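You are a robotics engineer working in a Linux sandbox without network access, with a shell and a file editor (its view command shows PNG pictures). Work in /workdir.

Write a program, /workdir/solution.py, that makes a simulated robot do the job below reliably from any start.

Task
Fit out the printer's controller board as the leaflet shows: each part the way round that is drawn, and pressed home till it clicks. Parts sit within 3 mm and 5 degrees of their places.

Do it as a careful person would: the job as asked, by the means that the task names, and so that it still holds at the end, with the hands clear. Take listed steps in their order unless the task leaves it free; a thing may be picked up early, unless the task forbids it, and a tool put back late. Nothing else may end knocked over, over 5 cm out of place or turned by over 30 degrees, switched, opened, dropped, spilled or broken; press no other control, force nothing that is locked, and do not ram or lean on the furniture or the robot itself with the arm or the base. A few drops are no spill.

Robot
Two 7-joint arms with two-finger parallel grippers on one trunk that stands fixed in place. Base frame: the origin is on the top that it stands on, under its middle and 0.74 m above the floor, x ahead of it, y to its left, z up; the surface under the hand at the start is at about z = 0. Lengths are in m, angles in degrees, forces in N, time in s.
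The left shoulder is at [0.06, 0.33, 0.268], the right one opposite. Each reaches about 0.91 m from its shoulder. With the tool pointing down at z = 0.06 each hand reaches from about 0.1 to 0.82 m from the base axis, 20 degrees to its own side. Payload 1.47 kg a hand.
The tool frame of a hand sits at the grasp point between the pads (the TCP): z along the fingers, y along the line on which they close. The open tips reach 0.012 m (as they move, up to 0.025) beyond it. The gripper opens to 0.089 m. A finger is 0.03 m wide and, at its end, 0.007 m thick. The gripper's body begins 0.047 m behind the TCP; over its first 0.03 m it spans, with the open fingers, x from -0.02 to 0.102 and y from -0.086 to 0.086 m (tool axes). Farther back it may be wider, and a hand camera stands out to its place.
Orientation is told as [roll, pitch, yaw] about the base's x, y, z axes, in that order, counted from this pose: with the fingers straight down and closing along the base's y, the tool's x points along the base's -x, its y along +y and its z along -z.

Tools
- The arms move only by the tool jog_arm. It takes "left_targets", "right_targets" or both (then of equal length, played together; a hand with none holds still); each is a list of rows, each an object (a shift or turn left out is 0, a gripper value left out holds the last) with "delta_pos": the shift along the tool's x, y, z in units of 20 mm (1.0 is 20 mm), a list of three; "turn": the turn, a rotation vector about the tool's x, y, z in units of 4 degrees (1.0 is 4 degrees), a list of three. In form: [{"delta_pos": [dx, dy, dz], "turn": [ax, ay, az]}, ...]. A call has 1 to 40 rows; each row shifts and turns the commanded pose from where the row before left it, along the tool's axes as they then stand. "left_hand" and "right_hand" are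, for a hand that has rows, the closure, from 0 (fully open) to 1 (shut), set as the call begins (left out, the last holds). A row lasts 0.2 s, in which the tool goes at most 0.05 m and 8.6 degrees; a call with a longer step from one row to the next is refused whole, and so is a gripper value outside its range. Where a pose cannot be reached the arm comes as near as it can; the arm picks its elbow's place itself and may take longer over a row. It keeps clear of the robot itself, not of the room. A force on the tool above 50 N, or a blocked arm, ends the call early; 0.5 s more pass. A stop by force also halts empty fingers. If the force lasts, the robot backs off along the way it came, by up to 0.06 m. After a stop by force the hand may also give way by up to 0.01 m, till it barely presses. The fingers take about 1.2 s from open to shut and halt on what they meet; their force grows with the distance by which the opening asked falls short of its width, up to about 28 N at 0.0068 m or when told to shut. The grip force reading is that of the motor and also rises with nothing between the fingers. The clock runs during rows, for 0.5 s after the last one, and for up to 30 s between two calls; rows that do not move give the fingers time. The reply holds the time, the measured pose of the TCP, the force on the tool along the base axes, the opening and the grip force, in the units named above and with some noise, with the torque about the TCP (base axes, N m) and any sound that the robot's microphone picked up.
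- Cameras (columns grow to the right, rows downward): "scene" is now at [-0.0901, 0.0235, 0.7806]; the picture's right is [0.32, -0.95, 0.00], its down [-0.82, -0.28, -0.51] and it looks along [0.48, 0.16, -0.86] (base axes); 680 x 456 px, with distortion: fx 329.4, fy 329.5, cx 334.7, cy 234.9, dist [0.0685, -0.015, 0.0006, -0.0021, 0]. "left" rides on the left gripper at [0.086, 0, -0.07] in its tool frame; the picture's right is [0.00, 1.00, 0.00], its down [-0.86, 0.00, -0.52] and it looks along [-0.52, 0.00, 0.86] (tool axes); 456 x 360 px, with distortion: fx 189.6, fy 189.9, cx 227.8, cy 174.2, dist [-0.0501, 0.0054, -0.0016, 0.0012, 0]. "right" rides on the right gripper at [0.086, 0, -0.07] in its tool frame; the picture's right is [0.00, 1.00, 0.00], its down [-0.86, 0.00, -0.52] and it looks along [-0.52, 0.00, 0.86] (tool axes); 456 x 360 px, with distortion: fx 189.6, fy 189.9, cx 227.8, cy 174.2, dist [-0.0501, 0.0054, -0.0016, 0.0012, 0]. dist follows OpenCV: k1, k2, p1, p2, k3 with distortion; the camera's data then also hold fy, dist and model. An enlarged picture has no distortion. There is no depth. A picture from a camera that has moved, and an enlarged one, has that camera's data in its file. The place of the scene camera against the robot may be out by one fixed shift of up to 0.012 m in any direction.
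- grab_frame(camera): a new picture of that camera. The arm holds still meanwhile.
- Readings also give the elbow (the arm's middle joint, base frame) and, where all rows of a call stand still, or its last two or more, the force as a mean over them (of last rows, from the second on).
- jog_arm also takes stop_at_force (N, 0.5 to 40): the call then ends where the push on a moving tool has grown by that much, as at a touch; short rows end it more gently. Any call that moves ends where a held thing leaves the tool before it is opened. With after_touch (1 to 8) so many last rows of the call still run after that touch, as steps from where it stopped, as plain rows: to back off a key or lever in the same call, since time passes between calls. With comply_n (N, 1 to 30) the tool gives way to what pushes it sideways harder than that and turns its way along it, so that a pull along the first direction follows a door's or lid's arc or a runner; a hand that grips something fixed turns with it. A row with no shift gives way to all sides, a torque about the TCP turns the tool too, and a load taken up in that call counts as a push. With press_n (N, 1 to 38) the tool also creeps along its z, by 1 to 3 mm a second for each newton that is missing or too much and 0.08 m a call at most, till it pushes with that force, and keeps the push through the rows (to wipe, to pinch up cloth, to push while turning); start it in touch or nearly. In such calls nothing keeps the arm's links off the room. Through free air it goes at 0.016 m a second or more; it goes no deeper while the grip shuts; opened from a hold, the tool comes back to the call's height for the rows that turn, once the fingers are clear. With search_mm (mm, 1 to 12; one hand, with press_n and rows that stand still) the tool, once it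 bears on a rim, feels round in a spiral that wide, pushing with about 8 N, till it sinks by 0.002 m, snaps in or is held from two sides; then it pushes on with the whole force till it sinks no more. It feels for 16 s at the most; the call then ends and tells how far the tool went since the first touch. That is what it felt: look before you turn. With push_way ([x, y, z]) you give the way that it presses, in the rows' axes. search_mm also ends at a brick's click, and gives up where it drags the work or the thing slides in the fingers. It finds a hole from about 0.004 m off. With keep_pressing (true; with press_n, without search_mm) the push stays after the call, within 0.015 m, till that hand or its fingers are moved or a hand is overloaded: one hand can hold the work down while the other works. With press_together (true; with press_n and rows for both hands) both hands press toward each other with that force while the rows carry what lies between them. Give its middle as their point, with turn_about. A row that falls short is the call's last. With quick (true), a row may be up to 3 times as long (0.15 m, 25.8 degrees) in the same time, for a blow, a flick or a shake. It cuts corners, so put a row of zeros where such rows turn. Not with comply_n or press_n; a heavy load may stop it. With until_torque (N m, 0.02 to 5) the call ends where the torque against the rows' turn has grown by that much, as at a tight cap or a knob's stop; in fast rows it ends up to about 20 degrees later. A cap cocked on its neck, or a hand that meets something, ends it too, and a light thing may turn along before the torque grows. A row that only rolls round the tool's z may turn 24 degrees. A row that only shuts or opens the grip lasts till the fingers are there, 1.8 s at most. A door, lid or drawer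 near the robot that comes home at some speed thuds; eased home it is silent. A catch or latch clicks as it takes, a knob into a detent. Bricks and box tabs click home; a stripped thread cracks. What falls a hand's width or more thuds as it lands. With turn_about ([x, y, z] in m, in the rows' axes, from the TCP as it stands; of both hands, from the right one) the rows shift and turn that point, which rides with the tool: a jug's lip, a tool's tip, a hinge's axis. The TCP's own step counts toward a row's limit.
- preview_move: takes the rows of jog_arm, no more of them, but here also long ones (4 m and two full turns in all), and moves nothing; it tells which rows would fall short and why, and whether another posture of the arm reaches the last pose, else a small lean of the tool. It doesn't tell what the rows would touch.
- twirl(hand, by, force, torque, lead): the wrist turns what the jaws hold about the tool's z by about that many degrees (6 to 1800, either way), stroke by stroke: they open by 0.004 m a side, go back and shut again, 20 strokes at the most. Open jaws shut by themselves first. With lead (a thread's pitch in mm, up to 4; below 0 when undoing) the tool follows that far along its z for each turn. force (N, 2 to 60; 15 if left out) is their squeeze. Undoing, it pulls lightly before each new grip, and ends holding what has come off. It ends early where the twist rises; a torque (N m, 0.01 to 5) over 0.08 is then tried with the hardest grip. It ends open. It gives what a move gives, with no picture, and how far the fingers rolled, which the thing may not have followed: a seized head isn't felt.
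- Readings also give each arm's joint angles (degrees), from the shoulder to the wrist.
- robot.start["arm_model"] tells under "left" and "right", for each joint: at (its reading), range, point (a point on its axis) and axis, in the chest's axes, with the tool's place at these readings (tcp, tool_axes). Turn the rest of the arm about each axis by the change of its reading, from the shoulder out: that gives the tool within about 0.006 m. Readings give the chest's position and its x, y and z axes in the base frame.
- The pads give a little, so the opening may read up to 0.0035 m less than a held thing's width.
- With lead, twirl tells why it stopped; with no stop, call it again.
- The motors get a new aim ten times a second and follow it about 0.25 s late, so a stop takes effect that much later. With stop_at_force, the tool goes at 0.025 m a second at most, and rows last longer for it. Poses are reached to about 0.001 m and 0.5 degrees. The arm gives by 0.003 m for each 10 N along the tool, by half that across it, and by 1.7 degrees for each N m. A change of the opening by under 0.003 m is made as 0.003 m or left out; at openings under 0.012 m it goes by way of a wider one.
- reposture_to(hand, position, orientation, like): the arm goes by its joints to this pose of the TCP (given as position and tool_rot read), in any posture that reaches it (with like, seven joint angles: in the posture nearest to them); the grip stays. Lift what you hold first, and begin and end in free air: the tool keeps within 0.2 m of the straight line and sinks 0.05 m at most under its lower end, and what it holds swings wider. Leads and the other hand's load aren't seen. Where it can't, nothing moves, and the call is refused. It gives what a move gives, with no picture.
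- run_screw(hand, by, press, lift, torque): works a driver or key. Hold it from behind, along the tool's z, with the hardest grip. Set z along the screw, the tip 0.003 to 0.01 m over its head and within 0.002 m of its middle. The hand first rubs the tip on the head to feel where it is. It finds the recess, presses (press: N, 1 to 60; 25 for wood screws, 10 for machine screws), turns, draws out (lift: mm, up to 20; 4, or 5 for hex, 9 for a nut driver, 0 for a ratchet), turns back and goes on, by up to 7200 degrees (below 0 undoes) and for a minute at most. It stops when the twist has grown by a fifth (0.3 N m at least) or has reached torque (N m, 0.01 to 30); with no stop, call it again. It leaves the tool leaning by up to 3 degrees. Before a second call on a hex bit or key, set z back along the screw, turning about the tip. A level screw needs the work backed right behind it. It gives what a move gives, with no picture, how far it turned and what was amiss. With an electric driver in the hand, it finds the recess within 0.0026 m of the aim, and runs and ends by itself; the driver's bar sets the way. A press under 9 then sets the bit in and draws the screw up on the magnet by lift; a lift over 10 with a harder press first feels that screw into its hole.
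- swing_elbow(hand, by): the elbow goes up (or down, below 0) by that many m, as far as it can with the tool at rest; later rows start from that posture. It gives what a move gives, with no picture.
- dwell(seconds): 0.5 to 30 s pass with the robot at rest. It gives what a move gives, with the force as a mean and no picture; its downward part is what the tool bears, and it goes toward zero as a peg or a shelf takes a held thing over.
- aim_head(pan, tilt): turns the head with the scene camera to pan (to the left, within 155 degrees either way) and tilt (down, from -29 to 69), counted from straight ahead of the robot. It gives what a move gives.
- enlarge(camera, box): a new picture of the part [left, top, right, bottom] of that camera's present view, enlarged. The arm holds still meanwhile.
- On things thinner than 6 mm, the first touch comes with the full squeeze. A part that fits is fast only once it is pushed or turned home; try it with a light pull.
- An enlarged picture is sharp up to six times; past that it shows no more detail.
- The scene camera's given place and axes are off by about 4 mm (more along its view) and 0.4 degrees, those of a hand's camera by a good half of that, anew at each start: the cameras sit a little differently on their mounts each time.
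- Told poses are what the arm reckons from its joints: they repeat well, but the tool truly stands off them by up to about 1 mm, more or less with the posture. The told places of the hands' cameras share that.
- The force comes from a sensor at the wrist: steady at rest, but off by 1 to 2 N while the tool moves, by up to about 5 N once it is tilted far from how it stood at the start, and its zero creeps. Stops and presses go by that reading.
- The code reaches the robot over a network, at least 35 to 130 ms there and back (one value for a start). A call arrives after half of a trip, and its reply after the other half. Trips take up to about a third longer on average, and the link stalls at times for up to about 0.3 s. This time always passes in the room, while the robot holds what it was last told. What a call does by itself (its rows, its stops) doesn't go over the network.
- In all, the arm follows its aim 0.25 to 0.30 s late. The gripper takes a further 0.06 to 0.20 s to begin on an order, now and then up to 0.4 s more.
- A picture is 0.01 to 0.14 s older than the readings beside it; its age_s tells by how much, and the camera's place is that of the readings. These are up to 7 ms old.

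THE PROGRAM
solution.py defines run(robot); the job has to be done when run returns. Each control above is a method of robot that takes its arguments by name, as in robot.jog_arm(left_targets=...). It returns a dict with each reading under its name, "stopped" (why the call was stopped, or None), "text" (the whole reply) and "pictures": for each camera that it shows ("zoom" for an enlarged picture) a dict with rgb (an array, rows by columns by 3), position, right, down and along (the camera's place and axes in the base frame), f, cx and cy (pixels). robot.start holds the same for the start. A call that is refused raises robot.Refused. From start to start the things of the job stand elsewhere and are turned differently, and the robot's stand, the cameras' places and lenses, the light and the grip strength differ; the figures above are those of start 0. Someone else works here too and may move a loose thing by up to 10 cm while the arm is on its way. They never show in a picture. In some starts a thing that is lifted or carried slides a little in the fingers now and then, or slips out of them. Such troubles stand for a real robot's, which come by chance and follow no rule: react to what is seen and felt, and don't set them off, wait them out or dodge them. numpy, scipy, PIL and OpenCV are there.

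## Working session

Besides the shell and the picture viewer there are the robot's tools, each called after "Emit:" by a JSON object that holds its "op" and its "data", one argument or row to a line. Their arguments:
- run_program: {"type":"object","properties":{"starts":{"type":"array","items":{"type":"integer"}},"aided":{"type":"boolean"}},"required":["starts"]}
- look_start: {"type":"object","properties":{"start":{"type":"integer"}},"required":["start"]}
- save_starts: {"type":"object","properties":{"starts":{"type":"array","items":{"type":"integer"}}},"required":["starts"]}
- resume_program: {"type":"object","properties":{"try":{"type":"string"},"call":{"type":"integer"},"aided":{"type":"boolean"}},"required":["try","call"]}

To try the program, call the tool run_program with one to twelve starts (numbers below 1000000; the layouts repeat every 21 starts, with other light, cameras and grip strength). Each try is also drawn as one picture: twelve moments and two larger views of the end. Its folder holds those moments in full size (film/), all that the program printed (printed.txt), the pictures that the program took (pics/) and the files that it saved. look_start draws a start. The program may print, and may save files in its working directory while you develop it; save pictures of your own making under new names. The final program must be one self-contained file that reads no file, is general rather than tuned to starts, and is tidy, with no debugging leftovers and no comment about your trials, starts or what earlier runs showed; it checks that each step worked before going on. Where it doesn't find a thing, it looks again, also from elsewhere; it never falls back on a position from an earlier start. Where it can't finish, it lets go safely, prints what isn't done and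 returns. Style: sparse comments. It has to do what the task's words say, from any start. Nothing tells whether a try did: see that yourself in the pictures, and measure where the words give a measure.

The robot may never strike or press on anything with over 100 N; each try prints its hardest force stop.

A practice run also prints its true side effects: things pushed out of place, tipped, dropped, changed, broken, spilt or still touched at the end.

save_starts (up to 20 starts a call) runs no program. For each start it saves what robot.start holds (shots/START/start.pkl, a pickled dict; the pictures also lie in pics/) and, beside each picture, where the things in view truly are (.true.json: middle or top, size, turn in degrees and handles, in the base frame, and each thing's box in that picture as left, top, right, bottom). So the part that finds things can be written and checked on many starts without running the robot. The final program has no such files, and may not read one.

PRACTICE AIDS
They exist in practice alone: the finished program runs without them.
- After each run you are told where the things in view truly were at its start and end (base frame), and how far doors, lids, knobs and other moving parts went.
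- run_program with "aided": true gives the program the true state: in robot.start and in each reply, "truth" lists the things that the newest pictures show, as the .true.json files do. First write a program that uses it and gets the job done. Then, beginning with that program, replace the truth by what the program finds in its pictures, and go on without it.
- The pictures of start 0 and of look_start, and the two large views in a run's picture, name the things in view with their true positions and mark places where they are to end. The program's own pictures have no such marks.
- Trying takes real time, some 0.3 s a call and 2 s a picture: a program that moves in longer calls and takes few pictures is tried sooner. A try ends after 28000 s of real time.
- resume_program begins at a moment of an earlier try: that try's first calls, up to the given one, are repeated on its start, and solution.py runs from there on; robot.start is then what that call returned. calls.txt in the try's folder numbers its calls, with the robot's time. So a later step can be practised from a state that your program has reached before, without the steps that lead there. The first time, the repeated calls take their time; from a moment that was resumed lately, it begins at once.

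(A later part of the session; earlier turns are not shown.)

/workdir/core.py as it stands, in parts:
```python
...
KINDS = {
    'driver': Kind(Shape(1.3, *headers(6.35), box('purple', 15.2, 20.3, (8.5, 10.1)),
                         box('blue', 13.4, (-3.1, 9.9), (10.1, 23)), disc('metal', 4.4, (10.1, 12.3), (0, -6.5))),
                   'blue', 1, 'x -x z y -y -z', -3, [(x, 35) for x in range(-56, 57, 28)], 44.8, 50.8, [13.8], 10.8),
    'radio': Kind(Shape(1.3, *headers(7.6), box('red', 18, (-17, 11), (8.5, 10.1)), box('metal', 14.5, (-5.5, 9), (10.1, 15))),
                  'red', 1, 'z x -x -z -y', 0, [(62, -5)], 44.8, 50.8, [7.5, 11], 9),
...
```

View /workdir/tmp/a.jpg

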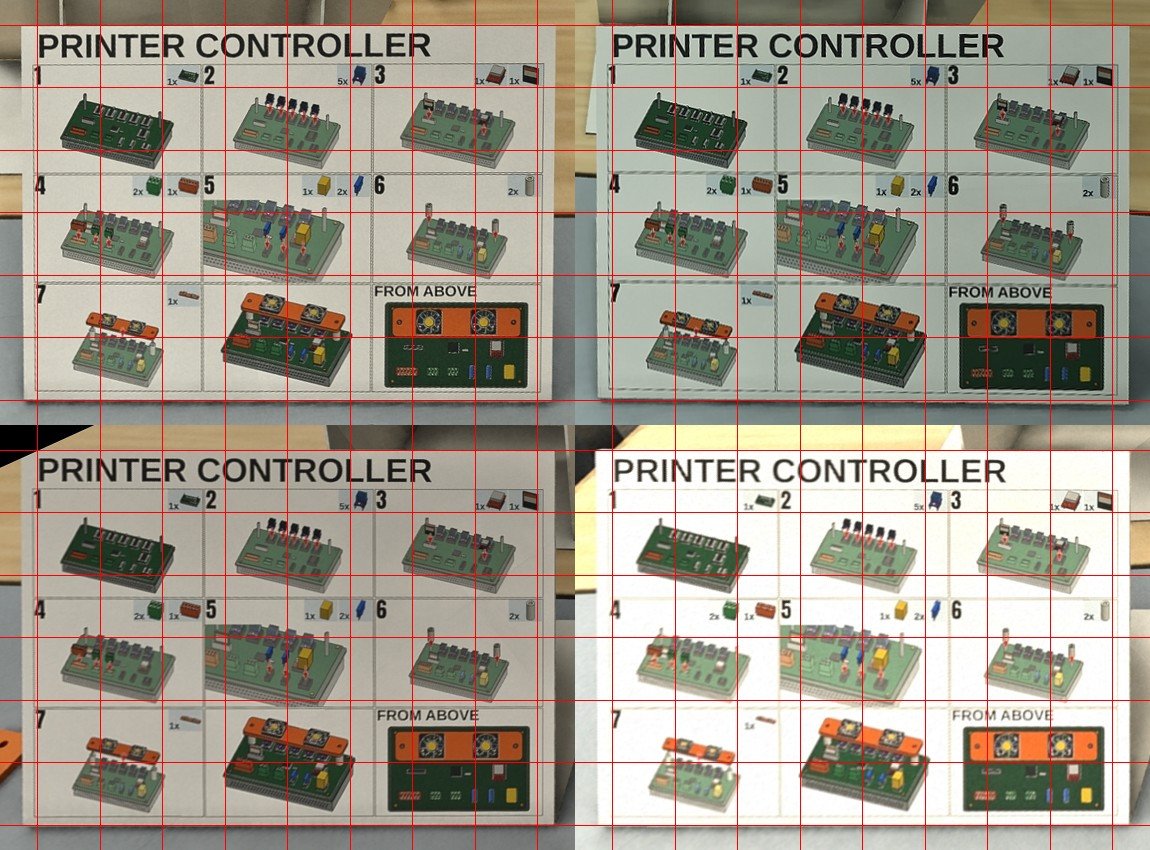

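```bash
cd /workdir; cat tmp/o1 tmp/o2; J=/tmp/bash_jobs.1000/b9b6201a3829; cat $J/rc 2>/dev/null || kill -- -$(cat $J/pid); ls src; python -c "
from core import *
for k,K in KINDS.items(): print(k,len(K.shape.edges),len(K.shape.faces),len(K.shape.bounds),round(K.shape.radius*1000))"
```

```text
0 | leaf 1.53 9s | board 1.60 (hint 0, next -0.50, seen 1.00) 426s | bridge 1.06 (hint 0, next 0.09, seen 0.97) 29s | holder 0.50 (hint 5, next 0.34, seen 0.90) 58s
1 | leaf 1.26 10s | board 1.95 (hint 0, next 0.00, seen 1.00) 209s | bridge 1.10 (hint 0, next 0.00, seen 1.00) 30s | holder 0.66 (hint 8, next 0.38, seen 1.00) 47s
2 | leaf 1.46 7s | board 2.05 (hint 0, next 0.00, seen 1.00) 236s | bridge 1.15 (hint 1, next 0.07, seen 1.00) 32s | holder 0.65 (hint 6, next 0.47, seen 1.00) 47s
11 | leaf 1.45 13s | board 1.95 (hint 0, next 0.00, seen 1.00) 216s | bridge 0.95 (hint 0, next 0.02, seen 0.93) 27s | holder 0.56 (hint 5, next 0.40, seen 1.00) 49s
12 | leaf 1.50 9s | board 1.98 (hint 0, next -0.93, seen 1.00) 429s | bridge 0.97 (hint 2, next -0.07, seen 1.00) 30s | holder 0.62 (hint 5, next 0.60, seen 1.00) 48s
13 | leaf 1.58 8s | board 2.49 (hint 0, next 0.11, seen 1.00) 401s | bridge 1.06 (hint 0, next 0.03, seen 1.00) 32s | holder 0.61 (hint 10, next 0.43, seen 1.00) 43s
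a_head.py
b_kin.py
c_shapes.py
d_things.py
e_vision.py
f_space.py
driver 874 816 21 17
radio 860 788 20 18
card 230 422 3 20
narrow terminal 320 562 8 15
wide terminal 496 654 14 20
fuse 308 378 4 14
relay 264 606 3 21
pillar 553 553 2 21
bridge 560 1590 7 102
board 3600 15583 44 136
holder 302 820 4 75
leaflet 464 669 16 261
```

```bash
cd /workdir && ls && cat build.py && wc -l src/*.py && cat src/a_head.py src/b_kin.py
```

```text
ba.py
ba2.py
build.py
core.py
dv.py
kin.py
lib0.py
mosaic.py
pics
rect.py
runs
shots
showtrue.py
solution.py
src
start0
survey.py
t1.py
t2.py
t3.py
t4.py
t5.py
t6.py
t7.py
t8.py
t9.py
tmp
x1.py
import glob,sys
src=''.join(open(f).read() for f in sorted(glob.glob('/workdir/src/*.py')))
open('/workdir/core.py','w').write(src)
if len(sys.argv)>1:
    extra=''.join(open(f).read() for f in sys.argv[1:] if f!='final')
    open('/workdir/solution.py','w').write(src+extra)
   86 src/a_head.py
   75 src/b_kin.py
  117 src/c_shapes.py
  121 src/d_things.py
  255 src/e_vision.py
   34 src/f_space.py
  688 total
"""Fits out the printer's controller board as its leaflet shows."""
import itertools

import cv2
import numpy as np
from scipy.spatial.transform import Rotation

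MM = 0.001
X, Y, Z = np.eye(3)


# ---------------------------------------------------------------- geometry

def rot(axis, deg):
    """Rotation (or a stack of them) about the x, y or z axis, given as 0, 1 or 2."""
    a = np.radians(deg)
    c, s = np.cos(a), np.sin(a)
    i, j = (axis + 1) % 3, (axis + 2) % 3
    R = np.zeros(np.shape(a) + (3, 3))
    R[..., axis, axis] = 1
    R[..., i, i], R[..., j, j], R[..., i, j], R[..., j, i] = c, c, -s, s
    return R


def pose(R=np.eye(3), p=(0, 0, 0)):
    T = np.zeros(np.broadcast_shapes(np.shape(R)[:-2], np.shape(p)[:-1]) + (4, 4))
    T[..., :3, :3], T[..., :3, 3], T[..., 3, 3] = R, p, 1
    return T


def inv(T):
    Rt = np.swapaxes(T[..., :3, :3], -1, -2)
    return pose(Rt, -(Rt @ T[..., :3, 3:])[..., 0])


def apply(T, pts):
    return np.asarray(pts) @ np.swapaxes(T[..., :3, :3], -1, -2) + (T[..., None, :3, 3] if T.ndim > 2 else T[:3, 3])


def shifted(T, d):
    return pose(T[..., :3, :3], T[..., :3, 3] + d)


def flat(x, y, yaw, z=0.0):
    return pose(rot(2, yaw), np.stack(np.broadcast_arrays(x, y, z), -1))


def norm(v):
    return np.linalg.norm(v, axis=-1)


def unit(v):
    return v / (norm(v)[..., None] + 1e-12)


def angle(Ta, Tb):
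    c = ((Ta[..., :3, :3] * Tb[..., :3, :3]).sum((-1, -2)) - 1) / 2
    return np.degrees(np.arccos(np.clip(c, -1, 1)))


def gap(Ta, Tb):
    return norm(Ta[..., :3, 3] - Tb[..., :3, 3])


def heading(T):
    return np.degrees(np.arctan2(T[1, 0], T[0, 0]))


def wrap(deg):
    return (deg + 180) % 360 - 180


def between(Ta, Tb, f):
    turn = Rotation.from_matrix(Ta[:3, :3].T @ Tb[:3, :3]).as_rotvec()
    f = np.asarray(f, float)[:, None]
    return pose(Ta[:3, :3] @ Rotation.from_rotvec(f * turn).as_matrix(), Ta[:3, 3] + f * (Tb[:3, 3] - Ta[:3, 3]))


def grid(*axes):
    return np.stack(np.meshgrid(*axes, indexing='ij'), -1).reshape(-1, len(axes))




def corners(lo, hi):
    return grid(*np.transpose([lo, hi]))
# ---------------------------------------------------------------- arm kinematics

HANDS = ('left', 'right')
SHOULDER = {'left': np.array([0.06, 0.33, 0.268]), 'right': np.array([0.06, -0.33, 0.268])}
SIGN = {'left': np.array([-1, 1, -1, 1, -1, 1, -1]), 'right': np.ones(7)}
LOW = np.array([-175, -116, -175, -3, -175, -95, -175.0])
HIGH = np.array([175, 118, 175, 181, 175, 178, 175.0])
UPPER, FORE, WRIST = np.array([[0.0525, 0, 0.293], [-0.0775, 0, 0.3425], [-0.076, 0, 0.097]])
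TOOL = 0.1498
DOWN = np.diag([-1.0, 1.0, -1.0])


def frames(hand, q):
    """Axes and origins of the seven links and of the tool, for one or many postures."""
    q = np.asarray(q, float) * SIGN[hand]
    R, p = np.eye(3), np.broadcast_to(SHOULDER[hand], q.shape[:-1] + (3,))
    out = []
    for i, step in enumerate((None, None, None, UPPER, FORE, None, WRIST)):
        if step is not None:
            p = p + R @ step
        R = R @ rot(1 if i % 2 else 2, q[..., i])
        out.append(pose(R, p))
    return out + [pose(R @ rot(2, 180), p + R[..., 2] * TOOL)]


def forward(hand, q):
    return frames(hand, q)[-1]


def postures(hand, T, rolls=np.arange(-168, 169, 4.0), margin=6):
    """All joint solutions for the tool pose T, one family for each angle of the last joint."""
    q7 = np.repeat(rolls, 2) * SIGN[hand][6]
    R6 = T[:3, :3] @ rot(2, 180 - q7)
    d = T[:3, 3] - T[:3, 2] * TOOL - R6 @ WRIST - SHOULDER[hand]
    a, b = norm(UPPER), norm(FORE)
    bend = (norm(d) ** 2 - a * a - b * b) / (2 * a * b)
    q4 = np.degrees(np.arccos(np.clip(bend, -1, 1)) + np.arctan2(UPPER[0], UPPER[2]) - np.arctan2(FORE[0], FORE[2]))
    E = rot(1, q4)
    v, d = unit(UPPER + E @ FORE), unit(d)
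    dl = np.einsum('nji,nj->ni', R6, d)
    c = (v * E[:, :, 2]).sum(1) / np.hypot(dl[:, 0], dl[:, 2] + 1e-12)
    q6 = np.degrees(np.arctan2(-dl[:, 0], dl[:, 2]) + np.tile([1, -1], len(rolls)) * np.arccos(np.clip(c, -1, 1)))
    R5 = R6 @ rot(1, -q6)
    n, m = unit(np.cross(d, R5[:, :, 2])), unit(np.cross(v, E[:, :, 2]))
    R3 = np.stack([d, n, np.cross(d, n)], 2) @ np.stack([v, m, np.cross(v, m)], 1)
    spin = np.swapaxes(R3 @ E, 1, 2) @ R5
    q1, q3, q5 = np.degrees([np.arctan2(R3[:, 1, 2], R3[:, 0, 2]), np.arctan2(R3[:, 2, 1], -R3[:, 2, 0]),
                             np.arctan2(spin[:, 1, 0], spin[:, 0, 0])])
    q2 = np.degrees(np.arccos(np.clip(R3[:, 2, 2], -1, 1)))
    q = np.stack([q1, q2, q3, q4, q5, q6, q7], 1)[(np.abs(bend) < 0.99) & (np.abs(c) < 1)]
    q = np.concatenate([q, q * [1, -1, 1, 1, 1, 1, 1] + [180, 0, 180, 0, 0, 0, 0]]) * SIGN[hand]
    q = (q - (LOW + HIGH) / 2 + 180) % 360 - 180 + (LOW + HIGH) / 2
    return q[((q > LOW + margin) & (q < HIGH - margin)).all(1)]


def follow(hand, q, path):
    """The postures along tool poses, by the least joint motion from q; None if it can't follow."""
    out = []
    for T in path:
        for _ in range(8):
            F = frames(hand, q)
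            err = np.r_[T[:3, 3] - F[7][:3, 3], Rotation.from_matrix(T[:3, :3] @ F[7][:3, :3].T).as_rotvec()]
            if norm(err) < 3e-4:
                break
            axes = np.array([f[:3, 1 if i % 2 else 2] for i, f in enumerate(F[:7])]) * SIGN[hand][:, None]
            J = np.hstack([np.cross(axes, F[7][:3, 3] - np.array(F[:7])[:, :3, 3]), axes]).T
            q = q + np.degrees(J.T @ np.linalg.solve(J @ J.T + 1e-5 * np.eye(6), err))
        else:
            return None
        if (q < LOW + 2).any() or (q > HIGH - 2).any():
            return None
        out.append(q)
    return np.array(out)
```

```bash
cd /workdir && cat src/c_shapes.py src/d_things.py
```

```text
# ---------------------------------------------------------------- shapes (given in mm)

HUES = {'blue': (210, 28), 'green': (138, 28), 'orange': (23, 13), 'yellow': (50, 14), 'red': (2, 14),
        'purple': (265, 28), 'gold': (42, 16)}
COLOURS = list(HUES) + ['black', 'white', 'metal']


def span(v):
    return v if isinstance(v, tuple) else (-v / 2, v / 2)


def box(colour, x, y, z, at=(0, 0), bevel=0.0):
    """A box; each extent is a centred size or (low, high). One without thickness is a marking."""
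    lo, hi = np.sort([span(x), span(y), span(z)]).T + np.array([*at, 0.0])
    return colour, lo * MM, hi * MM, np.broadcast_to(bevel, 3) * MM


def disc(colour, width, z, at=(0, 0)):
    return box(colour, width, width, z, at)[:3] + (None,)


def spaced(lo, hi, step):
    n = max(1, int(round((hi - lo) / step)))
    return lo + (np.arange(n) + 0.5) * (hi - lo) / n


def box_samples(lo, hi, bevel, step):
    """Edge points (place, direction, the two normals, bevel, smooth) and surface points (place, normal, area)."""
    E, edges, faces = np.eye(3), [], []
    thin = np.flatnonzero(hi == lo)
    for a, b, c in ((0, 1, 2), (1, 2, 0), (2, 0, 1)):
        for s, t in itertools.product((-1, 1), repeat=2):
            n, m = s * E[b], t * E[c]
            if len(thin):
                facing = E[thin[0]] * np.sign(lo[thin[0]])
                if facing @ (n + m) <= 0:
                    continue
            base, corner = (lo + hi) / 2 + (n + m) * ((hi - lo) / 2 - bevel[a]), max(bevel[b], bevel[c])
            if hi[a] - lo[a] > step / 2:
                for u in spaced(lo[a] + corner, hi[a] - corner, step):
                    edges.append([*np.where(E[a], u, base), *E[a], *(facing if len(thin) else n),
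                                  *(facing if len(thin) else m), bevel[a], 0])
        us, vs = spaced(lo[b], hi[b], 1.5 * step), spaced(lo[c], hi[c], 1.5 * step)
        area = (hi - lo)[b] * (hi - lo)[c] / len(us) / len(vs)
        for s, w in ((-1, lo[a]), (1, hi[a])):
            if area and not (len(thin) and s * w < 0):
                faces += [[*(w * E[a] + u * E[b] + v * E[c]), *(s * E[a]), area] for u in us for v in vs]
    return edges, faces


def disc_samples(lo, hi, step):
    r, mid, edges, faces = (hi - lo)[0] / 2, (lo + hi) / 2 * (1, 1, 0), [], []
    n = max(10, int(2 * np.pi * r / step))
    tall = hi[2] > lo[2]
    heights = spaced(lo[2], hi[2], 1.5 * step)
    for R in rot(2, np.arange(n) * 360 / n):
        out, rim = R[:, 0], mid + r * R[:, 0]
        edges.append([*(rim + hi[2] * Z), *R[:, 1], *(out if tall else Z), *Z, 0, 0])
        if tall:
            edges.append([*(rim + lo[2] * Z), *R[:, 1], *out, *-Z, 0, 0])
            edges += [[*(mid + h * Z), *Z, *(rot(2, 180 / n) @ out), *(rot(2, -180 / n) @ out), r, 1] for h in heights]
            faces += [[*(rim + h * Z), *out, 2 * np.pi * r * (hi - lo)[2] / n / len(heights)] for h in heights]
    spots = grid(*[spaced(-r, r, min(1.5 * step, r))] * 2, [0])
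    spots = spots[norm(spots) < r]
    for s, h in ((1, hi[2]), (-1, lo[2]))[:1 + tall]:
        faces += [[*(mid + p + h * Z), *(s * Z), np.pi * r * r / len(spots)] for p in spots]
    return edges, faces


class Shape:
    """A thing as boxes and discs, with points along its edges and over its surface."""

    def __init__(self, step, *solids):
        self.step = step * MM
        edges, faces, bounds = [], [], []
        for i, (colour, lo, hi, bevel) in enumerate(solids):
            e, f = disc_samples(lo, hi, self.step) if bevel is None else box_samples(lo, hi, bevel, self.step)
            edges += [row + [i] for row in e]
            faces += [row + [COLOURS.index(colour), i] for row in f]
            trim = (hi - lo) * (0.07, 0.07, 0) if bevel is None else 0.3 * np.maximum(np.roll(bevel, 1), np.roll(bevel, 2))
            bounds.append((lo + trim, hi - trim + 1e-9))
        self.edges, self.faces, self.bounds = np.array(edges), np.array(faces), np.array(bounds)
        self.lo, self.hi = np.min([s[1] for s in solids], 0), np.max([s[2] for s in solids], 0)
        self.middle, self.radius = (self.lo + self.hi) / 2, norm(self.hi - self.lo) / 2

    def hides(self, pts, eye, own=None):
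        """Which points (own axes) lie behind one of the solids, seen from the eye."""
        ray = (eye - pts + 1e-12)[:, None]
        a, b = (self.bounds[:, 0] - pts[:, None]) / ray, (self.bounds[:, 1] - pts[:, None]) / ray
        near, far = np.minimum(a, b), np.maximum(a, b)
        near = np.maximum(np.maximum(near[..., 0], near[..., 1]), np.maximum(near[..., 2], 0))
        hit = near <= np.minimum(np.minimum(far[..., 0], far[..., 1]), np.minimum(far[..., 2], 1))
        if own is not None:
            hit[np.arange(len(pts)), own.astype(int)] = False
        return hit.any(1)

    def outline(self, eye):
        """The edge points that the eye sees, and their directions."""
        e = self.edges
        view = unit(eye - e[:, :3])
        a, b = (e[:, 6:9] * view).sum(1), (e[:, 9:12] * view).sum(1)
        keep = np.where(e[:, 13] > 0, a * b < 0, np.maximum(a, b) > 0.05)
        e, view, rim = e[keep], view[keep], (a * b < 0)[keep]
        out, side = unit(e[:, 6:9] + e[:, 9:12]), unit(np.cross(e[:, 3:6], view))
        pts = e[:, :3] + e[:, 12:13] * np.where(rim[:, None], side * np.sign((side * out).sum(1))[:, None], out)
        keep = ~self.hides(pts + 3e-5 * out, eye, e[:, 14])
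        return pts[keep], e[keep, 3:6]

    def surface(self, eye):
        """The surface points that the eye sees, their apparent areas and colours."""
        f = self.faces
        facing = (f[:, 3:6] * unit(eye - f[:, :3])).sum(1)
        f, facing = f[facing > 0.05], facing[facing > 0.05]
        keep = ~self.hides(f[:, :3] + 1e-5 * f[:, 3:6], eye, f[:, 8])
        return f[keep, :3], (f[:, 6] * facing)[keep], f[keep, 7].astype(int)


# ---------------------------------------------------------------- the things of the job

def headers(gauge):
    pins = [box('gold', 0.9, 0.9, (0, 6), (x, (i - 3.5) * 2.54)) for x in (-gauge, gauge) for i in range(8)]
    return pins + [box('black', 2.5, 20.3, (6, 8.5), (x, 0)) for x in (-gauge, gauge)]


def terminal(colour, width):
    levers = [box('metal', 3, 3, (21, 22), (x, y)) for x in spaced(0.5 - width / 2, width / 2 - 0.5, 5) for y in (-4.5, 4.5)]
    return [box(colour, width - 2.4, 7.8, (0, 7), bevel=(0.6, 0.6, 0)), box(colour, width, 14, (7, 21), bevel=0.6), *levers]


def socket(colour, at, size, top, mouth, slots=(0,)):
    return [box(colour, *size, (PCB, top), at)] + [box('black', *mouth, (top + 0.02,) * 2, (at[0] + x, at[1])) for x in slots]


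def board():
    solids = [box('metal', 208, 122, (0, 29.5)), box('metal', 220, 134, (29.5, 32), bevel=(0, 0, 6)),
              box('green', 212, 126, (PCB - 1.6, PCB)), box('black', 15.6, 15.6, (PCB, 43.3), (-4, -5))]
    for x in range(-56, 57, 28):
        solids += socket('black', (x, 35), (19.4, 24.3), 50.8, (3, 20.7), (-6.35, 6.35))
        solids.append(disc('metal', 6, (PCB, 48.8), (x, 55)))
    solids += socket('black', (62, -5), (21.9, 24.3), 50.8, (3, 20.7), (-7.6, 7.6))
    solids += socket('metal', (-66, -5), (29.7, 7.9), 54.5, (25.9, 4.1))
    solids += socket('orange', (-76, -43), (34.6, 13.8), 51.3, (30.9, 9.8))
    for x in (-36, -5):
        solids += socket('green', (x, -43), (19.5, 13.8), 51.3, (15.8, 9.8))
    for x in (24, 50):
        solids += socket('black', (x, -43), (8.1, 20.9), 50.7, (3, 16.6))
    solids += socket('black', (82, -43), (16.8, 17.7), 50.7, (3, 14), (-5, 5))
    return solids + [disc('black', 6, (PCB, 86.5), (x, 35)) for x in (-88, 88)]


def bridge():
    solids = [box('orange', 198, 46, (0, 7.5), bevel=(0, 0, 7))]
    for side in (-1, 1):
        solids += [box('black', 39.7, 39.7, (7.5, 17.7), (42 * side, 0), (0, 0, 2.6)),
                   disc('yellow', 14, (17.75, 17.75), (42 * side, 0)), disc('black', 6.6, (7.52, 7.52), (88 * side, 0))]
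    return solids


def leaflet():
    drawings = [(-137, 215, 75, 38), (2, 213, 75, 36), (138, 213, 75, 36), (-140, 124, 75, 36), (-14, 126, 105, 46),
                (140, 120, 70, 32), (-135, 34, 62, 28), (0, 42, 85, 36), (135, 30, 115, 42)]
    cells = [box('white', 135, 87.5, (2.05, 2.05), (x, y)) for x, y in ((-135.5, 49.5), (135.5, 49.5), (0, 137), (-135.5, 224.5), (135.5, 224.5))]
    return [box('white', 426, (0, 300), (0, 2)), box('orange', 112, 22, (2.1, 2.1), (135, 63)), *cells,
            *[box('green', w, h, (2.1, 2.1), (x, y)) for x, y, w, h in drawings]]


def holder():
    slots = [box('black', 1.3, 15, (9.62, 9.62), (x, 0)) for x in (-55, -5.5)]
    return [box('white', 144, 44, (0, 9.6)), box('black', 25, 3.2, (9.62, 9.62), (46.5, 0)), *slots]


def resting(shape, up, lean=0.0, lift=0.0):
    """The pose in which that axis of the shape points up and its middle is over the origin."""
    R = {'z': np.eye(3), '-z': rot(0, 180), 'x': rot(1, -90 + lean), '-x': rot(1, 90 - lean),
         'y': rot(0, 90 - lean), '-y': rot(0, -90 + lean)}[up]
    low = min((corners(lo, hi) @ R[2]).min() for lo, hi in shape.bounds)
    return pose(R, -R @ shape.middle * (1, 1, 0) + (lift * MM - low) * Z)


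class Kind:
    """A kind of thing. turns: in how many turns about its z it looks alike. For the parts, in mm:

    seats: their places on the board, home: the height of their foot there, entry: the same as they first touch,
    tops: how far up the part the finger tips may stay to fit it, waist: how far up a second hand may hold it.
    """

    def __init__(self, shape, colour, turns, ups, lean=0.0, seats=(), home=0.0, entry=0.0, tops=(), waist=0.0):
        self.shape, self.colour, self.turns = shape, colour, turns
        self.rests = [resting(shape, up, lean * ('x' in up)) for up in ups.split()]
        self.seats = [pose(p=np.array([x, y, home]) * MM) for x, y in seats]
        self.travel, self.tops, self.waist = (entry - home) * MM, np.array(tops) * MM, waist * MM
        self.alike = flat(0, 0, np.arange(turns) * 360 / turns)


PCB = 41.0
KINDS = {
    'driver': Kind(Shape(1.3, *headers(6.35), box('purple', 15.2, 20.3, (8.5, 10.1)),
                         box('blue', 13.4, (-3.1, 9.9), (10.1, 23)), disc('metal', 4.4, (10.1, 12.3), (0, -6.5))),
                   'blue', 1, 'x -x z y -y -z', -3, [(x, 35) for x in range(-56, 57, 28)], 44.8, 50.8, [13.8], 10.8),
    'radio': Kind(Shape(1.3, *headers(7.6), box('red', 18, (-17, 11), (8.5, 10.1)), box('metal', 14.5, (-5.5, 9), (10.1, 15))),
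                  'red', 1, 'z x -x -z -y', 0, [(62, -5)], 44.8, 50.8, [7.5, 11], 9),
    'card': Kind(Shape(1.5, box('black', 24, 2.1, (0, 32)), box('white', 19, (-1.07, -1.07), (10, 22)),
                       box('orange', 19, (-1.07, -1.07), (22, 29))),
                 'black', 1, 'y -y', 0, [(-66, -5)], 44.5, 54.5, [19], 15),
    'narrow terminal': Kind(Shape(1.3, *terminal('green', 16)), 'green', 2, 'y z x -z', 0, [(-36, -43), (-5, -43)],
                            44.3, 51.3, [14.5], 12),
    'wide terminal': Kind(Shape(1.5, *terminal('orange', 31)), 'orange', 2, 'y z x -z', 0, [(-76, -43)],
                          44.3, 51.3, [14.5], 12),
    'fuse': Kind(Shape(1.1, box('blue', 4, 18, (6.5, 16.5)), box('blue', 5, 19.1, (16.5, 18.8)),
                       *[box('metal', 0.8, 5.2, (0, 6.5), (0, y)) for y in (-4.6, 4.6)]),
                 'blue', 2, 'x y -z', 4, [(24, -43), (50, -43)], 44.2, 50.7, [12.7], 10.4),
    'relay': Kind(Shape(1.5, box('yellow', 16, 23, (7, 31), bevel=1), *[box('metal', 0.8, 12, (0, 7), (x, 0)) for x in (-5, 5)]),
                  'yellow', 2, 'x z y -z', 0, [(82, -43)], 43.7, 50.7, [19], 15.5),
    'pillar': Kind(Shape(1.5, disc('white', 14.6, (0, 36)), disc('black', 6.6, (36.05, 36.05))),
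                   'white', 12, 'z x', 0, [(-88, 35), (88, 35)], PCB, 88, [23], 19),
    'bridge': Kind(Shape(3.0, *bridge()), 'orange', 2, 'z -z', 0, [(0, 35)], PCB + 36, 88, [1.5]),
    'board': Kind(Shape(2.5, *board()), 'green', 1, 'z'),
    'holder': Kind(Shape(3.0, *holder()), 'white', 1, 'z'),
    'leaflet': Kind(Shape(16.0, *leaflet()), 'white', 1, 'z'),
}
KINDS['leaflet'].rests = [pose(rot(0, 60), (0, -0.075, 0.002))]
CARD_SLOT = pose(p=(0.0465, 0, 0.004))


def tip_reach(width):
    """How far the finger tips stand beyond the TCP at this opening."""
    return np.sqrt(0.0549 ** 2 - ((width - 0.0176) / 2) ** 2) - 0.0296


def fingers(width):
    tip, half, solids = tip_reach(width) / MM, width / MM / 2, []
    for s in (-1, 1):
        solids += [box('black', 29.1, (s * half, s * (half + 1.83)), (tip - 37.6, tip - 0.6), bevel=(0, 2.8, 0)),
                   box('black', 32.1, (s * (half + 1.83), s * (half + 6.83)), (tip - 38.6, tip), bevel=(0, 3.3, 0)),
                   box('black', 17.4, (s * (half + 6.83), s * (half + 13.5)), (tip - 38.6, tip - 9.4), bevel=(0, 4, 0))]
    return Shape(1.2, *solids)
```

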